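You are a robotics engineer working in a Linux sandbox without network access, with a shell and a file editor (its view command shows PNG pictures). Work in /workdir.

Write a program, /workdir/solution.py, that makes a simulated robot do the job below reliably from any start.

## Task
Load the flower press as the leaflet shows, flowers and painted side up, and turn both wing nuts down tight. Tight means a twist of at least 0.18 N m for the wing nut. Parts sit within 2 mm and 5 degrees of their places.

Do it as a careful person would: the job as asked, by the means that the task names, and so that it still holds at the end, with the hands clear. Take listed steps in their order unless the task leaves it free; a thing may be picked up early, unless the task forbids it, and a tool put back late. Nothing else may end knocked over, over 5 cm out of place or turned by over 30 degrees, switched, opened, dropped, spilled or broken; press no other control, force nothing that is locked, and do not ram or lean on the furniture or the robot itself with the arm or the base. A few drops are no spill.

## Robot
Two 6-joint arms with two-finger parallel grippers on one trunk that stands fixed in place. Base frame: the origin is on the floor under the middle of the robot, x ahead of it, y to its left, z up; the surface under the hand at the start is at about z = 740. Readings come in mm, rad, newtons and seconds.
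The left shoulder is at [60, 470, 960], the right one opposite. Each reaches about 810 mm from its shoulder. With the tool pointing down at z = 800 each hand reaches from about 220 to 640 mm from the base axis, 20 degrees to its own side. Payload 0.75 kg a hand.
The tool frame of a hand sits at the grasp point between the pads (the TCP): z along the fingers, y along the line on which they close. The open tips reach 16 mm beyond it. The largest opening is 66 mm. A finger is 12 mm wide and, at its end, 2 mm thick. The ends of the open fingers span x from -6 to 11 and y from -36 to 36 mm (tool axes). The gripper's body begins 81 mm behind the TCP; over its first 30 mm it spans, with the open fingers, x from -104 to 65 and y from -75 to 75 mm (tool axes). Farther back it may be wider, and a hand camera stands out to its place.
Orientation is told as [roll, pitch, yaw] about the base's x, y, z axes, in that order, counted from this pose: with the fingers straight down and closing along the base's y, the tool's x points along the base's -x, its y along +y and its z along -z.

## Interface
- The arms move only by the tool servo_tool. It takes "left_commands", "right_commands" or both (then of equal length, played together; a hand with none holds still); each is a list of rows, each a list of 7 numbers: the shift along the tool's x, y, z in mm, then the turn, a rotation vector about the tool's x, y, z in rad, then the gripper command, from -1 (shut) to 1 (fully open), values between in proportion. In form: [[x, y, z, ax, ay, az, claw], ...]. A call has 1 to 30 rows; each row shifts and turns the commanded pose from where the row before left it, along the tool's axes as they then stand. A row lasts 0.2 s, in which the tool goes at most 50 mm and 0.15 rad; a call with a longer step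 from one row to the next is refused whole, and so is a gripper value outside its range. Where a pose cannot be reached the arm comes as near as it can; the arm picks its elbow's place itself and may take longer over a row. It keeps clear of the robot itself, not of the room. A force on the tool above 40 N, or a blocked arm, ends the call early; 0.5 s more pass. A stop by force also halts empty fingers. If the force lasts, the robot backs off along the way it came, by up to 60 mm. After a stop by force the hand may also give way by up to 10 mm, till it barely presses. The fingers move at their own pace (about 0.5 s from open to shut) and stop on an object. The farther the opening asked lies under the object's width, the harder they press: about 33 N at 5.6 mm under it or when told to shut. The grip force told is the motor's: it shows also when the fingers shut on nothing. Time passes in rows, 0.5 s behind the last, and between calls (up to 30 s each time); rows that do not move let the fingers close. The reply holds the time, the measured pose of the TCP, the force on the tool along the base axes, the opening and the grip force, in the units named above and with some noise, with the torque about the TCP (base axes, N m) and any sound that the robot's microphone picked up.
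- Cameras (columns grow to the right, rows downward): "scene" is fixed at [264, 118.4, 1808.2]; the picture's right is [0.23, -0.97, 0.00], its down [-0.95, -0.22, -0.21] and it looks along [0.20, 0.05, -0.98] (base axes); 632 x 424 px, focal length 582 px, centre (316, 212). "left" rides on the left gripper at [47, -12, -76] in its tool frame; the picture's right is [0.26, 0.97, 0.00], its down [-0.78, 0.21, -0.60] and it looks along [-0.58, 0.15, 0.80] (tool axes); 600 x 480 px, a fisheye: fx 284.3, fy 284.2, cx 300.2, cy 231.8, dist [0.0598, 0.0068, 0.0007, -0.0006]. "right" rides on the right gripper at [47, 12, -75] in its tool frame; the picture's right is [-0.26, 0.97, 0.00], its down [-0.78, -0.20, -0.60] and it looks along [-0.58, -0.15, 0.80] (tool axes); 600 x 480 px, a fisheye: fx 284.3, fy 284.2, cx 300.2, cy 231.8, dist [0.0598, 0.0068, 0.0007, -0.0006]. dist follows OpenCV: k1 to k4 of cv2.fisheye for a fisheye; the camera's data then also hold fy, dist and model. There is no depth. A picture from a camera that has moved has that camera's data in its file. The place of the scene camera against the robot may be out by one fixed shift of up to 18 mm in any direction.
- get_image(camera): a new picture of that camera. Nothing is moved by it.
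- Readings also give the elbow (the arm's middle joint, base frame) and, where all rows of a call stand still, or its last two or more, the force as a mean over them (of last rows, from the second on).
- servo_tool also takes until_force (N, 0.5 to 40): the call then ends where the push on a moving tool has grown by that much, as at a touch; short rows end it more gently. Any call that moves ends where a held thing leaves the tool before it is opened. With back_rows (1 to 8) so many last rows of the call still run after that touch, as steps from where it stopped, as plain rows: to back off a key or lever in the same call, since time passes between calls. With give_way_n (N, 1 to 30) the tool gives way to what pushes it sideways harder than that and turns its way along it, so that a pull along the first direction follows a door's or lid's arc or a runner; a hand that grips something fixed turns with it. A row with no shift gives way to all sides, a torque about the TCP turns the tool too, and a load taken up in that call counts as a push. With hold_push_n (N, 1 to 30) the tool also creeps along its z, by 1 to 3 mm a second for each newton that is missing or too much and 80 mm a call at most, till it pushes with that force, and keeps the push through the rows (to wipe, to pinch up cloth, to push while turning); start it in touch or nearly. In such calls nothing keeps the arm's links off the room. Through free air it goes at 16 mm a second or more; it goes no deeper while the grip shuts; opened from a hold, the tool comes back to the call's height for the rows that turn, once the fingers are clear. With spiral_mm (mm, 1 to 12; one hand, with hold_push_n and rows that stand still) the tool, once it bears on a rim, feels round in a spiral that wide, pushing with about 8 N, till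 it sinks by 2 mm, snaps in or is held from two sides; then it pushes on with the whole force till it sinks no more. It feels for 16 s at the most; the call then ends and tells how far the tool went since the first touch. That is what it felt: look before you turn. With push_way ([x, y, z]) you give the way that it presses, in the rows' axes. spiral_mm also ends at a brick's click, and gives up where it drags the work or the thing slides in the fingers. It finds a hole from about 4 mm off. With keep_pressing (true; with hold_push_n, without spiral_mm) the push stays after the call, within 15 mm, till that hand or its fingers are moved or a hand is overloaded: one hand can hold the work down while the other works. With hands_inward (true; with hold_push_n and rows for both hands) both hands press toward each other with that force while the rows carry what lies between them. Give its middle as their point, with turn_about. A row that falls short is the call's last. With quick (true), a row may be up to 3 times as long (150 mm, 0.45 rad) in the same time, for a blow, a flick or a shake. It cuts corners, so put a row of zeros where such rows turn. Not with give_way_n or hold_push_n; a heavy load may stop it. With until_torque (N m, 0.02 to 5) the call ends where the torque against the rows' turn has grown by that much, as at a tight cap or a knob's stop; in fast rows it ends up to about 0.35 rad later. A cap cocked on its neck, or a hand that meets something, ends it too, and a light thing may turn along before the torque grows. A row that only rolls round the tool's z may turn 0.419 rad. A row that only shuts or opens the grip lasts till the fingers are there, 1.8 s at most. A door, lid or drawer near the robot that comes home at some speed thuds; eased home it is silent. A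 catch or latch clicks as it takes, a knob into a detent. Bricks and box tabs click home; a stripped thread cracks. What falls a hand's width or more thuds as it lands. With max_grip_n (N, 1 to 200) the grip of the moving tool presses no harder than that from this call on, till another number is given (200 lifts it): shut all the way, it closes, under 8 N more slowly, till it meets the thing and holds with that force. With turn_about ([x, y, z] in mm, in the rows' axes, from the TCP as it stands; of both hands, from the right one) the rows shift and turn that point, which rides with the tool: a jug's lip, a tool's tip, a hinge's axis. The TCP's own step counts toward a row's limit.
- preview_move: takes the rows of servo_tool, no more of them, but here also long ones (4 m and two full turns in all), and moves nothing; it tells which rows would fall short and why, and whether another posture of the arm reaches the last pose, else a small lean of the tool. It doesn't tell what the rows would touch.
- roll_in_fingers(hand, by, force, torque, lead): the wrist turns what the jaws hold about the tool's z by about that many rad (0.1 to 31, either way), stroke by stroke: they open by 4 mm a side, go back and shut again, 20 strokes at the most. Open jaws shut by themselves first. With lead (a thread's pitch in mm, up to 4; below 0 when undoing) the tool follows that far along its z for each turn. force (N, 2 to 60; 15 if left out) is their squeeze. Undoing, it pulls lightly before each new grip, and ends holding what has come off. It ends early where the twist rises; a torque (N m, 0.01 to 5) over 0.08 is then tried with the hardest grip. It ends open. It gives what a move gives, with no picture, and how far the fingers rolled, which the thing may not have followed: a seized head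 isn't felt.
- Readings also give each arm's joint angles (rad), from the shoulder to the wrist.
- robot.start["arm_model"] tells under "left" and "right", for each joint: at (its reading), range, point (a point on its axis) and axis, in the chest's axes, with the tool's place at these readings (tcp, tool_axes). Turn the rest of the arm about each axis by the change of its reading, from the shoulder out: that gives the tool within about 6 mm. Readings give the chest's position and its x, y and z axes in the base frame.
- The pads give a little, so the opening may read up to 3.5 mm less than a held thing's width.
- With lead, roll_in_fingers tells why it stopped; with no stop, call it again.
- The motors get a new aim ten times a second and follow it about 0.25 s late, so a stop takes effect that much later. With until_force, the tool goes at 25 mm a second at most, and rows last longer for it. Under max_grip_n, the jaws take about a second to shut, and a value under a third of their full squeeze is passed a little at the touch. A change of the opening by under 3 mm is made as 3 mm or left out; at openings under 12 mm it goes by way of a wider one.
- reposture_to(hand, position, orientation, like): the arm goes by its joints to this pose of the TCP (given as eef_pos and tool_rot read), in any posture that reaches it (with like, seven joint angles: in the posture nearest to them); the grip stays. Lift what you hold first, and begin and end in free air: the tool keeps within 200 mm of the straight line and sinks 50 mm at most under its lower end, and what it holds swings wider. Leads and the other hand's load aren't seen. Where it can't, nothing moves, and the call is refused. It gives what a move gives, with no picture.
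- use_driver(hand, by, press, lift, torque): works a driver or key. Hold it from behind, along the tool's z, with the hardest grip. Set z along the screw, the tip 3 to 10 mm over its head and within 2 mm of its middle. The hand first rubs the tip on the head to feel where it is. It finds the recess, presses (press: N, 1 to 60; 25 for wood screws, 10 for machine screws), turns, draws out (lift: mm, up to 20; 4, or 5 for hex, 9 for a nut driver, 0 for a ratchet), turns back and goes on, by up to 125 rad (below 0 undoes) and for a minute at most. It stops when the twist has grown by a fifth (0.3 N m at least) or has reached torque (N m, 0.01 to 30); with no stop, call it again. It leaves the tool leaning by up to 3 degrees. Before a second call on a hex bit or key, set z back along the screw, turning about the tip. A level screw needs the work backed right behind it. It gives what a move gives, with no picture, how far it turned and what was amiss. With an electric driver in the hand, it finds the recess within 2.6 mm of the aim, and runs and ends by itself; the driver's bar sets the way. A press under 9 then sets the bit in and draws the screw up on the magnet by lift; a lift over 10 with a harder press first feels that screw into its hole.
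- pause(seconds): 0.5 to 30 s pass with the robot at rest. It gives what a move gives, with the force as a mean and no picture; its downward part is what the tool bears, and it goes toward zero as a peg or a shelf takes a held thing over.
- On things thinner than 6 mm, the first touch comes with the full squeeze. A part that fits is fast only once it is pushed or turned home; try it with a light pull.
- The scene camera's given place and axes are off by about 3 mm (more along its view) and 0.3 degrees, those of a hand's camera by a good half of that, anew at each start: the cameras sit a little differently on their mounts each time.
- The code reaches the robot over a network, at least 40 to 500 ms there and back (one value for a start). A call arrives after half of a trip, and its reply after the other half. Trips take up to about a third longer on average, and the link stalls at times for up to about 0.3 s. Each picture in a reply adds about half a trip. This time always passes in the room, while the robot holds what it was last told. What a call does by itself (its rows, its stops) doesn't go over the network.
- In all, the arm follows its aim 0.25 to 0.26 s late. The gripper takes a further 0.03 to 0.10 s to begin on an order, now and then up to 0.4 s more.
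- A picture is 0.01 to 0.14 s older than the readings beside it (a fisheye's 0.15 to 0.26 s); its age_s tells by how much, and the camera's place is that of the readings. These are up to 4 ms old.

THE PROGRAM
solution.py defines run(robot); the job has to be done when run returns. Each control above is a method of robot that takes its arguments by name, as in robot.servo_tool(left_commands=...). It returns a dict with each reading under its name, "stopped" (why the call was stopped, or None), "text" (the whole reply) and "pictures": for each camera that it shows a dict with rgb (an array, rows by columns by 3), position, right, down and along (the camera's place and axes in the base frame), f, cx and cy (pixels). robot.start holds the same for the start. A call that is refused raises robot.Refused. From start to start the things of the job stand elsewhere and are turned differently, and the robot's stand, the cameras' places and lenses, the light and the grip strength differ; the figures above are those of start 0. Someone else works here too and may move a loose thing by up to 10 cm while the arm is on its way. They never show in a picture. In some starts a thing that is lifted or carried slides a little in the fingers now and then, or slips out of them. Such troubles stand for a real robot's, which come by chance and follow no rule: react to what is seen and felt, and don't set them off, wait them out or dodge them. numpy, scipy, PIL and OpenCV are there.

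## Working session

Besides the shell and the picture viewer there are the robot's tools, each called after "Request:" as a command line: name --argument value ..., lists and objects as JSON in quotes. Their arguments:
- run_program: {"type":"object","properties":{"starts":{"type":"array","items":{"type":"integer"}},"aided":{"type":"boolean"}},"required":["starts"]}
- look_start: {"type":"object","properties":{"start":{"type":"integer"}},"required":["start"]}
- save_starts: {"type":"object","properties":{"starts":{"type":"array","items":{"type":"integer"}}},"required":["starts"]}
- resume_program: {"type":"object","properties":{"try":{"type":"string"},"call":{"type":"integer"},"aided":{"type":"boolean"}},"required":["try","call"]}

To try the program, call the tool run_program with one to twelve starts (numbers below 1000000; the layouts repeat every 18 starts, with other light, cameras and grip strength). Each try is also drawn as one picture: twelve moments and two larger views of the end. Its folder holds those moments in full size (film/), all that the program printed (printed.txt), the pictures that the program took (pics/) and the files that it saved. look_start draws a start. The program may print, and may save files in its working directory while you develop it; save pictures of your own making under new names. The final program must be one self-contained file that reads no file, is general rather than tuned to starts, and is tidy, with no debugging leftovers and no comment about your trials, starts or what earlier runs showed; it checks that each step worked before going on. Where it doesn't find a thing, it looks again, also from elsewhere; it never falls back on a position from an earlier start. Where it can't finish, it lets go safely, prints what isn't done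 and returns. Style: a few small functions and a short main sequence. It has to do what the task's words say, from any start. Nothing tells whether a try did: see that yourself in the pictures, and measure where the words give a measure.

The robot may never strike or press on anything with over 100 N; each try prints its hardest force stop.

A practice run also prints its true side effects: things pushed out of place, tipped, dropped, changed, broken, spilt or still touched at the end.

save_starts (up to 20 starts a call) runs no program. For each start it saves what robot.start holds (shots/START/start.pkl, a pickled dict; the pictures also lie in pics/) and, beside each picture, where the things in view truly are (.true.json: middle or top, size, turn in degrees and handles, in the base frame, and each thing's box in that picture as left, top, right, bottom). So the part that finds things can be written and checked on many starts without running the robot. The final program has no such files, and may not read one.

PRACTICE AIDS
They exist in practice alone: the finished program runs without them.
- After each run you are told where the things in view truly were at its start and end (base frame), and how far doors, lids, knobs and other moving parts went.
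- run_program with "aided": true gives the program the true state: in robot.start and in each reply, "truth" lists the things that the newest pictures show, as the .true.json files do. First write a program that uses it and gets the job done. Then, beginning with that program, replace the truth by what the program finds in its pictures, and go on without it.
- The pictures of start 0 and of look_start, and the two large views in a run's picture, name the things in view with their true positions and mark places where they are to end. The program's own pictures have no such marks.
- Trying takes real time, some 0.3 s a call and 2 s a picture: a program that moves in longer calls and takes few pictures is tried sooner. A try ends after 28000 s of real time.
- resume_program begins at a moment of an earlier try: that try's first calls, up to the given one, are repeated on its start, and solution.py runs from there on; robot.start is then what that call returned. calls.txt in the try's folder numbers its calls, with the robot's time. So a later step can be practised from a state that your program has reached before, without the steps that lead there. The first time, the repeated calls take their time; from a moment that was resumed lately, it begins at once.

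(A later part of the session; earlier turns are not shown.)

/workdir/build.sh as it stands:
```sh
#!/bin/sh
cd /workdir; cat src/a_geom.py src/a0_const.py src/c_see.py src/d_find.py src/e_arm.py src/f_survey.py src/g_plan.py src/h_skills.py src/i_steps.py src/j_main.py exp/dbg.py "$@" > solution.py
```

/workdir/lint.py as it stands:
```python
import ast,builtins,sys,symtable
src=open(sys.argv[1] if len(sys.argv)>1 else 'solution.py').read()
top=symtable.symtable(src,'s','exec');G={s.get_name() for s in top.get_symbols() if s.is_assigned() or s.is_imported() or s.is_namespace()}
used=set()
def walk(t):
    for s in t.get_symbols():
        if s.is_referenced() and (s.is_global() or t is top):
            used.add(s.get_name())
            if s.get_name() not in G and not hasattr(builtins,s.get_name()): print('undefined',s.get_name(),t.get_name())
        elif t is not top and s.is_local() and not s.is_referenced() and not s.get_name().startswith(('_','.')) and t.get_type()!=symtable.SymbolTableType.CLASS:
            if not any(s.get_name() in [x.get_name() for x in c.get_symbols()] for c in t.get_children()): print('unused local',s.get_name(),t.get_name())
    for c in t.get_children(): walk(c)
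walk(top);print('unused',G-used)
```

```bash
cd /workdir && cat src/h_skills.py src/i_steps.py src/j_main.py exp/dbg.py
```

```text
# ---------------------------------------------------------------- handling things

DIP = np.eye(6)[1]


def refit(view, thing):
    """Measures a thing anew, near where it is thought to lie."""
    if thing.kind in THICKNESS:
        pose, _, matched = seek(view, [thing.pose], thing.outline, (10, 10, 3, .04, .04, .1), 8, radii=(10, 6, 3, 2, 2))
    else:
        rolls = (0, -.34, .34) if thing.kind == "nut" else (0,)
        pose, _, matched = seek(view, [thing.pose @ turn("z", roll) for roll in rolls], thing.outline, (3, 3, .5, .02, .02, .1), 6)
    note("refit", thing.kind, untwist(inv(thing.pose) @ pose) * (1, 1, 1, 1e3, 1e3, 1e3), round(matched, 2))
    record("fit", thing.stack or thing.kind, pose)
    if matched < (.32 if thing.kind in STANCES else FAIR[thing.kind]):
        raise Trouble(f"the {thing.kind} is not where it was")
    thing.pose = unrolled(pose) if thing.kind == "nut" else pose


def in_hand(arm):
    """Measures how the load sits in the fingers, in which it may have tipped; tells whether it was seen well."""
    view, load, pinch = arm.look(), arm.load, arm.pose() @ shift(*PINCH)
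    tilts = np.arange(-4, 5) * (.15 if load.kind == "nut" else .03) if load.kind != "washer" else (0,)
    guesses = [pinch @ turn("y", tilt) @ shift(*-PINCH) @ arm.held @ turn("z", roll)
               for tilt in tilts for roll in ((0, -.3, .3) if load.kind == "nut" else (0,))]
    if load.kind in THICKNESS:
        pose, _, matched = seek(view, guesses, load.outline, (2, 2, 2, .15, .15, .05), 5, pinch, radii=(8, 5, 3, 2, 2))
    else:
        pose, _, matched = seek(view, guesses, load.outline, (2, 1, .4, .02, .1, .02), 4, pinch)
        record("fit", load.kind, pose)
        pose = pose @ turn("z", -heading(inv(arm.pose() @ arm.held) @ pose))
    note("in hand", load.kind, untwist(inv(pinch) @ pose @ inv(arm.held) @ shift(*PINCH)) * (1, 1, 1, 1e3, 1e3, 1e3), round(matched, 2), arm.read("width"), (inv(arm.pose()) @ pose)[:3, 3])
    load.kind in THICKNESS and record("fit", load.kind, pose)
    if not arm.holds() or load.kind in THICKNESS and matched < FAIR[load.kind]:
        raise Trouble(f"the {load.kind} is not in the fingers")
    if matched > FAIR[load.kind]:
        arm.held = inv(arm.pose()) @ pose
    return matched > FAIR[load.kind]


def take(job, arm, thing, grasp):
    """Shuts the fingers on a thing, measuring it on the way; for a low thing their tips rest on its ground."""
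    job.use(arm).grip(grasp.opening)
    travel(arm, aloft(arm, thing.pose @ grasp.pose @ shift(z=-55), 0))
    for back, within in ((18, 3), (0, 1.2)):
        refit(arm.look(), thing)
        if arm.settle(thing.pose @ grasp.pose @ shift(z=-back), within, straight=True, pace=.4):
            raise Trouble(f"the hand was stopped on its way to the {thing.kind}")
    if thing.kind in STANCES and place(thing.pose @ grasp.pose, grasp.fingers)[:, 2].min() < thing.ground + 3:
        arm.move(shift(z=-3) @ thing.pose @ grasp.pose, straight=True, pace=.1, touching=True)
    arm.held = inv(arm.pose()) @ thing.pose
    note("at grasp", untwist(inv(thing.pose @ grasp.pose) @ arm.pose()) * (1, 1, 1, 1e3, 1e3, 1e3))
    arm.grip(0, FORCE[thing.kind])
    arm.grasp = grasp
    if not grasp.fits(arm.read("width")):
        note("width", arm.read("width"))
        raise Trouble(f"the fingers missed the {thing.kind}")


def pick(job, arm, thing, grasp):
    take(job, arm, thing, grasp)
    arm.load = thing
    if rise(arm, arm.pose()[2, 3] + 30):
        raise Trouble(f"the {thing.kind} did not come up")
    in_hand(arm)


def release(arm):
    """Opens the fingers and draws them back."""
    arm.grip(arm.grasp.opening)
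    arm.load = None
    arm.move(aloft(arm, arm.pose() @ shift(z=-50), 0), straight=True, pace=.5)


def set_down(arm, goal):
    thing = arm.load
    travel(arm, shift(z=25) @ goal @ inv(arm.held))
    in_hand(arm)
    arm.settle(shift(z=5) @ goal @ inv(arm.held), 2, straight=True, pace=.4)
    arm.move(shift(z=-.5) @ goal @ inv(arm.held), straight=True, pace=.15, touching=True)
    note("set down", untwist(inv(goal) @ arm.pose() @ arm.held) * (1, 1, 1, 1e3, 1e3, 1e3))
    release(arm)
    thing.pose = goal


def carry(job, arm, thing, grasp, goal):
    """Moves a thing to another place on the table."""
    pick(job, arm, thing, grasp)
    job.table.bare |= job.table.heights([], [thing]) <= TABLE
    set_down(arm, goal)
    thing.ground = TABLE


def move_nut(job, arm, nut, grasp, goal):
    carry(job, arm, nut, grasp, goal)
    job.things.remove(nut)
    found = find_small(job, arm, nut.spot(), ["nut"])
    job.things.append(nut)
    if not found:
        raise Trouble("the wing nut is not where it was put")
    nut.pose = found.pose


def measure_bolts(job, view, bolts):
    """The pose of the press, measured finely by some of its bolts; a washer around one guides the search."""
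    pose = rough = measure_press(job, view)
    outline = bolts_outline(job.stack(), bolts)
    if bolts[0] in job.washers:
        below = shift(-bolts[0], 0, -STACK - 2)
        washer, matched = washer_on(view, pose @ inv(below))
        pose = fit(view, washer @ below, outline, (.25, .25, .01, 1e-4, 1e-4, 1e-4), (2, 2, 2))[0]
    else:
        pair = len(bolts) == 2
        for span, yaws in ((8, np.arange(-3, 4) * .006), (1.5, (-.004, 0, .004))):
            guesses = [pose @ turn("z", yaw) for yaw in yaws] if pair else [pose]
            pose, _, matched = seek(view, guesses, outline, (.5, .5, .1, .001, .001, .008 if pair else .001), span, judge=outer_edge, tries=1)
    note("bolts", untwist(inv(rough) @ pose) * (1, 1, 1, 1e3, 1e3, 1e3), round(matched, 2))
    record("fit", job.stack(), pose)
    if matched < .3 + norm((pose - rough)[:2, 3]) / 30:
        raise Trouble("the bolts do not show as they should")
    job.press.pose = standing(pose)
    return pose


def line_up(arm, goal, holes):
    """Stops just above a pose, such that a dip of the shoulder alone takes the holes to their places."""
    targets = place(goal, holes)

    def miss(q):
        a, b = (place(arm.tool(q + dip * DIP), holes) for dip in (0, .01))
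        return (a + (b - a) * (targets - a)[:, 2:] / (b - a)[:, 2:] - targets)[:, :2].ravel()

    arm.settle(arm.tool(arm.solve(goal) - .01 * DIP), 1.5, pace=.3)
    for attempt in range(20):
        q = arm.joints()
        error = miss(q)
        if abs(error).max() < .25 + .025 * attempt:
            break
        slopes = np.stack([miss(q + 1e-4 * e) - error for e in np.eye(6)[3:]], 1) / 1e-4
        q[3:] -= np.linalg.lstsq(slopes, error, rcond=.05)[0]
        arm.move(arm.tool(q))
    note("lined up", attempt, error, (place(arm.pose(), holes) - targets)[:, 2])


def thread_on(arm, goal, holes):
    """Lowers the load's holes over the bolts' tips, which they meet at goal; tells whether they may have gone on.

    A nut takes the thread after too short a way to tell, and must then not be drawn back: it is checked after its first turn.
    """
    line_up(arm, goal @ inv(arm.held), place(arm.held, holes))
    q, level, pinched = arm.joints(), arm.solve(goal @ inv(arm.held))[1], place(inv(arm.held), PINCH)
    for dip in (.015, .026, .036):
        q[1] = level + dip
        arm.move(arm.tool(q), pace=.04, touching=True)
        in_hand(arm)
        sunk = (place(goal, holes) - place(arm.pose() @ arm.held, holes))[:, 2]
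        note("SUNK", arm.load.kind, sunk, dip, arm.read("contact_force"))
        if sunk.min() > {"nut": 1, "washer": 3.5}.get(arm.load.kind, 2.5):
            return True
        if arm.load.kind in THICKNESS and norm(place(inv(arm.held), PINCH) - pinched) > 2.5:
            break
    return arm.load.kind == "nut"


def fit_on(job, arm, thing, grasp, goal, bolts):
    """Fetches a part and threads it on bolts. The hand measures them from where it brings the part; first, if that hides them."""
    depth = THICKNESS.get(thing.kind, 2 * (thing.kind == "washer"))
    on_tips = inv(job.press.pose) @ goal
    on_tips[2, 3] = BOLT_LENGTH - .5 + depth
    if thing.kind in THICKNESS:
        job.use(arm).grip(66)
        travel(arm, shift(z=6) @ job.press.pose @ on_tips @ grasp.pose)
        goal = measure_bolts(job, arm.look(), bolts) @ on_tips
        pick(job, arm, thing, grasp)
    else:
        pick(job, arm, thing, grasp)
        travel(arm, aloft(arm, job.press.pose @ on_tips @ inv(arm.held) @ shift(z=-45), 0))
        goal = measure_bolts(job, arm.look(), bolts) @ on_tips
    travel(arm, shift(z=12) @ goal @ inv(arm.held))
    if not in_hand(arm) or not thread_on(arm, goal, [(bolt - np.mean(bolts), 0, -depth) for bolt in bolts]):
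        raise Trouble(f"the {thing.kind} did not go onto the press")


def slide_down(job, arm, top):
    """Lowers the load along the bolts until its top is at a height above the base, and lets it go."""
    depth = (arm.pose() @ arm.held)[2, 3] - RESTING["base"] - top
    arm.move(shift(z=-depth) @ arm.pose(), straight=True, pace=.2, touching=True)
    if arm.load.kind in THICKNESS and arm.holds():
        in_hand(arm)
    job.things.remove(arm.load)
    release(arm)


def tamp(arm, over):
    """Pushes a washer that hangs on its bolt down with the fingertips; over is a pose of the hand with the bolt between them."""
    goal = shift(z=RESTING["base"] + STACK + 6 - place(over, PINCH)[2]) @ over
    arm.grip(11)
    arm.settle(shift(z=22) @ goal, straight=True, pace=.4)
    arm.move(goal, straight=True, pace=.15, touching=True)
    release(arm)


def steady(job, arm):
    """Holds the painted board by its end."""
    look_at_press(job, arm)
    goal = must(end_hold(arm, job.press.pose), "hold of the press")
    arm.grip(66)
    travel(arm, goal @ shift(z=-25))
    if arm.settle(goal, 1.5, straight=True, pace=.4) or abs(arm.grip(0) - 54) > 3:
        raise Trouble("the fingers missed the board")
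    arm.send([arm.aim + HOLD * DIP] * 2)


def stroke(arm, step):
    """Pushes the wings round with the fingers' edges. Tells how far the nut turned against a load, and whether it then stood fast:
    the twist rose well beyond that at which it still turned, or so high that a finger slipped."""
    arm.grip(18)
    aim, careful, limit, torque, strained, fast = arm.aim + .008 * DIP, 0, TIGHT, 0, 0, False
    while not fast and arm.aim[5] < (2.5 if careful > 0 else 2.1):
        angle, borne = arm.joints()[5], torque
        stopped = arm.roll(aim, arm.aim[5] + .02 if careful > 0 else min(arm.aim[5] + 15 * step, 2.2), step, until_torque=.17)
        turned, torque = arm.joints()[5] - angle, arm.read("torque")[2]
        (stopped or torque > .25) and status(arm, "roll")
        careful = 6 if stopped or torque > .3 else careful - 1
        strained += turned * (min(borne, torque) > .3)
        if turned > .016:
            limit = np.clip(torque + .3, TIGHT, TIGHT + .4)
        fast = torque >= limit or not stopped and turned > .045 and borne > max(.48, torque + .2)
    arm.roll(aim, arm.joints()[5] - .3, .1)
    arm.grip(48)
    arm.roll(aim - .008 * DIP, -1.7, .4)
    return strained, fast


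# ---------------------------------------------------------------- the steps of the job

def stand_nuts(job):
    """Stands the wing nuts that can be reached on their hubs, out of the press's way; a far one is first drawn nearer."""
    for nut in [nut for nut in job.all("nut") for _ in range(4)]:
        if nut.pose[2, 2] < .7 or Thing("base", job.site).covers(nut.pose[:3, 3], 15):
            chosen = (plan(job, [nut], lambda nut: nut_places(job, nut, True, job.arms))
                      or plan(job, [nut], lambda nut: nut_places(job, nut, False, job.arms)))
            if chosen:
                move_nut(job, *chosen)


def clear_site(job):
    """Chooses where the press is to be loaded, and gets the wing nuts ready beside it."""
    job.site = must(next(iter(work_places(job, [*job.all("nut"), job.press])), None), "the base to a bare place")[1]
    stand_nuts(job)


def bring_base(job):
    """Carries the base by a bolt, in two goes if need be, to where both hands reach it well, and calibrates both arms on it."""
    base, places = job.press, work_places(job, [job.press])
    for _ in range(2):
        goals = [(cost + (1 - flip * pose[:3, 0] @ base.pose[:3, 0]) / 2, pose @ turn("z", np.arccos(flip)))
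                 for cost, pose in places for flip in (1, -1)]
        arm, _, grasp, goal = must(plan(job, [base], lambda base: goals), "the base")
        carry(job, arm, base, grasp, goal)
        measure_press(job, look_at(job, arm, goal[:3, 3], 130))
        job.site = standing(goal)
        if any(np.allclose(pose, job.site) for cost, pose in places if cost < places[0][0] + .6):
            break
    for arm in sorted(job.arms, key=lambda other: other is not arm):
        arm.sightings = [sighting for sighting in arm.sightings if sighting[0] != "base"]
        study(arm, look_at(job, arm, base.pose[:3, 3], 130))
    calibrate(job.arms)


def slide_back(job):
    """Slides the press back to its place, if it has been dragged or moved to where a hand cannot work on it."""
    if norm((job.press.pose - job.site)[:2, 3]) > 25 or len(job.nuts) == 2 and not workable(job, shift(-1) @ job.press.pose):
        arm, press, grasp, goal = must(plan(job, [job.press], lambda press: [(0, job.site)]), "the press")
        take(job, arm, press, grasp)
        arm.settle(goal @ inv(arm.held), 2, straight=True, pace=.3)
        press.pose = standing(arm.pose() @ arm.held)
        release(arm)
        look_at_press(job, arm)


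def add_layer(job, kind):
    top = job.stack() + THICKNESS[kind] + (2 if kind == "board" else 5)
    goals = [(0, job.press.pose @ flat(0, 0, top, flip)) for flip in (0, np.pi)]
    arm, *chosen = must(plan(job, job.all(kind), lambda plate: goals), f"the {kind}")
    fit_on(job, arm, *chosen, BOLTS)
    slide_down(job, arm, top)
    job.layers.append(kind)
    job.press.stack = job.stack()
    measure_press(job, arm.look())


def add_washer(job, bolt):
    goals = [(0, job.press.pose @ flat(bolt, 0, STACK + 7, yaw)) for yaw in np.radians(np.arange(0, 360, 15))]
    arm, *chosen = must(plan(job, job.all("washer"), lambda washer: goals), "a washer")
    fit_on(job, arm, *chosen, [bolt])
    over = arm.pose()
    slide_down(job, arm, STACK + 4)
    for least in (.7, .65, .5):
        view = arm.look()
        if washer_on(view, seat(job, view, bolt))[1] > least:
            return job.washers.add(bolt)
        tamp(arm, over)
    raise Trouble("the washer does not lie around its bolt")


def nut_to_bolt(job, bolt):
    """A plan to bring a standing wing nut to a bolt with the hand upright."""
    holds = [Grasp((PINCH[0] * side, 0, 12), 33, 0, 90 + 90 * side) for side in (1, -1)]
    goals = [(0, job.press.pose @ flat(bolt, 0, BOLT_LENGTH, yaw)) for yaw in np.radians(np.arange(0, 360, 30))]
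    return plan(job, [nut for nut in job.all("nut") if nut.pose[2, 2] > .7], lambda nut: goals, lambda nut: holds)


def start_nut(job, bolt):
    """Sets a wing nut on a bolt and turns it on, held by its wings' tips and pressed down."""
    stand_nuts(job)
    if not nut_to_bolt(job, bolt):
        move_nut(job, *must(plan(job, job.all("nut"), lambda nut: nut_places(job, nut, True, sides(job, bolt)[:1])), "a wing nut"))
    arm, nut, grasp, goal = must(nut_to_bolt(job, bolt), "a wing nut")
    fit_on(job, arm, nut, grasp, goal @ turn("z", arm.solve(goal @ grasp.pose)[5] + 2.4), [bolt])
    q = arm.joints()
    arm.roll(q + sag(q) + .025 * DIP, 2.5, .1)
    status(arm, "started")
    arm.send([arm.joints() + sag(arm.joints())] * 2)
    note("FOOT", (inv(job.press.pose) @ arm.pose() @ arm.held)[:3, 3], truth(arm))
    job.things.remove(nut)
    job.nuts.add(bolt)
    job.strokes[bolt] = 0
    release(arm)
    view = arm.look()
    if nut_on(view, seat(job, view, bolt))[1] < SHOWN:
        raise Trouble("the wing nut is not on its bolt")
    note("truth", truth(arm))
    look_at_press(job, arm)


def straddle(job, arm, bolt, nut):
    """Finds a wing nut near where it was and sets the open fingers on both sides of its hub; gives its pose."""
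    view, height = arm.look(), max(STROKES - job.strokes[bolt], 0) / 2
    sights = (nut_on(view, shift(*nut[:2, 3], RESTING["base"] + STACK + 1), [z], 8) for z in (height, 0))
    nut = next((pose for pose, shown in sights if shown > SHOWN), None)
    note("truth", truth(arm))
    if nut is None:
        raise Trouble("the wing nut does not show on its bolt")
    across = (hand(*nut[:2, 3], RESTING["base"] + STACK + 21 + max(height, 3), heading(nut) + quarter) for quarter in (-np.pi / 2, np.pi / 2))
    if arm.settle(min(across, key=lambda pose: abs(arm.solve(pose)[5] + 1.1)), 1.5, straight=True, pace=.6):
        raise Trouble("the hand was stopped on its way to the wing nut")
    return nut


def tighten(job, bolt):
    """Turns a wing nut down until it has stood fast twice, while the other hand keeps the press from turning along.

    A nut that went on turning against a load is only snug, as the stack is still giving way: it gets a second go after the other.
    """
    arm, other = sides(job, bolt)
    steady(job, other)
    job.busy = [arm, other]
    over = place(job.press.pose, (bolt, 0, STACK + 52))
    arm.grip(48)
    travel(arm, hand(*over, bearing(arm, over) + 1.7))
    nut, again, strained, stops = seat(job, arm.look(), bolt), bolt in job.snug, 0, 0
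    for _ in range(STROKES + 8):
        nut = straddle(job, arm, bolt, nut)
        job.strokes[bolt] += 1
        down = job.strokes[bolt] > STROKES - 3
        turned, fast = stroke(arm, .04 if down else .14)
        strained, stops = strained + turned, stops + fast
        note("STROKE", job.strokes[bolt], round(turned, 2), fast)
        if fast and down:
            job.snug.add(bolt)
            if stops >= 2:
                if again or strained < .6 and not job.mishaps:
                    job.tight.add(bolt)
                note("TIGHT" if bolt in job.tight else "SNUG", "after", job.strokes[bolt])
                let_go(job)
                return look_at_press(job, arm)
        elif fast and stops >= 2:
            raise Trouble("the wing nut stuck before it was down")
    if bolt in job.snug:
        raise Trouble("the wing nut does not stay tight")
    take_nut_off(job, arm, bolt)


def take_nut_off(job, arm, bolt):
    """Puts a wing nut that turns without taking the thread back on the table."""
    let_go(job)
    view = arm.look()
    job.things.append(Thing("nut", nut_on(view, seat(job, view, bolt))[0], ground=RESTING["base"] + STACK))
    job.nuts.remove(bolt)
    stand_nuts(job)


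def let_go(job):
    """Puts back what a hand still holds, and lifts the hands clear."""
    for arm in job.busy:
        with suppress(Trouble):
            if arm.holds():
                set_down(arm, arm.load.pose)
        arm.grip(66 if arm.load else min(arm.read("width") + 12, 66))
        arm.load = None
        rise(arm)


def steps_left(job):
    """The leaflet's steps that are still to do, in their order: words, function and argument."""
    return ([(f"lay on the {kind}", add_layer, kind) for kind in LAYERS[len(job.layers):]]
            + [(words, step, bolt) for words, step, done in (("put on a washer", add_washer, job.washers),
                                                             ("start a wing nut", start_nut, job.nuts),
                                                             ("turn a wing nut down", tighten, job.snug),
                                                             ("tighten a wing nut", tighten, job.tight))
               for bolt in BOLTS if bolt not in done])


def next_step(job):
    for _, step, argument in steps_left(job)[:1]:
        note("STEP", step.__name__, argument, "t", job.rig.reply["time"], "call", job.rig.calls)
        slide_back(job)
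        step(job, argument)


def attempt(job, step):
    """Does a step; where it goes wrong, frees the hands, looks over the table anew and tries again."""
    for job.mishaps in range(8):
        step is next_step or note("STEP", step.__name__, "- t", job.rig.reply["time"], "call", job.rig.calls)
        save(job)
        try:
            if job.mishaps and step is not survey:
                take_stock(job)
            step(job)
            return True
        except (Trouble, job.rig.robot.Refused, ValueError, cv2.error) as why:
            note(__import__("traceback").format_exc()) if not isinstance(why, Trouble) else 0
            note("TROUBLE", why)
            print(f"Trouble: {why}.")
            let_go(job)
    return False


def main(robot):
    job = Job(robot)
    if all(attempt(job, step) for step in (survey, clear_site, bring_base)):
        for _ in range(24):
            if not steps_left(job) or not attempt(job, next_step):
                break
    job.use(None)
    left = [words for words, _, _ in steps_left(job)]
    note("END", job.rig.reply["time"], left)
    print("Not done: " + "; ".join(left) + "." if left else "The press is loaded and both wing nuts are tight.")


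import pickle
def record(*a):
    if a[0] == "pic": a = a[:3] + ({**a[3], "rgb": cv2.imencode(".png", a[3]["rgb"])[1]},) + a[4:]
    with open("log.pks", "ab") as f: pickle.dump(a, f)
def note(*a):
    record("note", " ".join(map(str, a)))
    with open("notes.txt", "a") as f: print(*a, file=f)
def save(job):
    state = dict(things=[(t.kind, t.pose, None, 0, 0, t.ground) for t in job.things], tight=set(job.tight), snug=set(job.snug), nuts=set(job.nuts), washers=set(job.washers), strokes=dict(job.strokes), bare=job.table.bare, layers=list(job.layers),
                 site=getattr(job, "site", None), busy=[a.side for a in job.busy], arms=[(a.errors, a.aim, a.claw, a.sightings) for a in job.arms])
    pickle.dump(state, open(f"state_{job.arms[0].rig.calls}.pkl", "wb"))
def restore(job, path):
    state = pickle.load(open(path, "rb"))
    job.things = [Thing(*t) for t in state["things"]]
    job.washers, job.strokes = set(state["washers"]), Counter(state["strokes"])
    job.nuts, job.snug = set(state.get("nuts", state["strokes"])), set(state.get("snug", state["tight"]))
    job.table.bare, job.layers, job.site = state["bare"], state["layers"], state["site"]
    job.tight = set(state["tight"])
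    for t in job.all("base"): t.stack, t.pose = job.stack(), standing(t.pose)
    job.busy = [a for a in job.arms if a.side in state["busy"]]
    for a, (errors, aim, claw, sightings) in zip(job.arms, state["arms"]):
        a.adjust(errors); a.aim, a.claw, a.sightings = aim, claw, sightings
class Counting:
    def __init__(self, robot, rig): self.robot, self.rig, self.start = robot, rig, robot.start
    def __getattr__(self, name):
        if name == "Refused": return self.robot.Refused
        def call(**arguments):
            self.rig.calls += 1
            reply = getattr(self.robot, name)(**arguments)
            if name == "get_image": record("truth", reply.get("truth"), self.rig.calls, reply.get("time"))
            return reply
        return call
_init = Rig.__init__
def _counting(self, robot): self.calls = 0; _init(self, Counting(robot, self))
Rig.__init__ = _counting
np.set_printoptions(precision=2, suppress=True, linewidth=200)
def run(robot):
    import traceback
    try: body(robot)
    except Exception: note(traceback.format_exc()); print("EXCEPTION, see notes")
def status(arm, tag):
    r = arm.rig.reply
    lag = (arm.aim - arm.joints() - sag(arm.joints())) * 1e3
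    note("  ", tag, "t", r["time"], "lag", lag[[1, 5]].round(), "q5", arm.joints()[5].round(2), "Tz", arm.read("torque")[2], "w", arm.read("width"), arm.read("grip_force"),
         (r["stopped"] or "")[:70], [t for t in r["text"].split("\n") if not t.startswith(("time", "left", "right", "chest", "stopped"))] or "")
def truth(arm):
    return [(t["centre"], t["yaw"]) for t in arm.rig.reply.get("truth", []) if "nut" in t["name"] and t["centre"][2] > 780 or "base" in t["name"]]
```

```bash
cd /workdir && ./build.sh exp/lead.py && python lint.py | grep -v "unused local"; python -c "import solution" && rm -rf src_034 && cp -r src src_034
```

```text
unused {'plate_outline', '_straddle', 'restore', 'run', 'main'}
```

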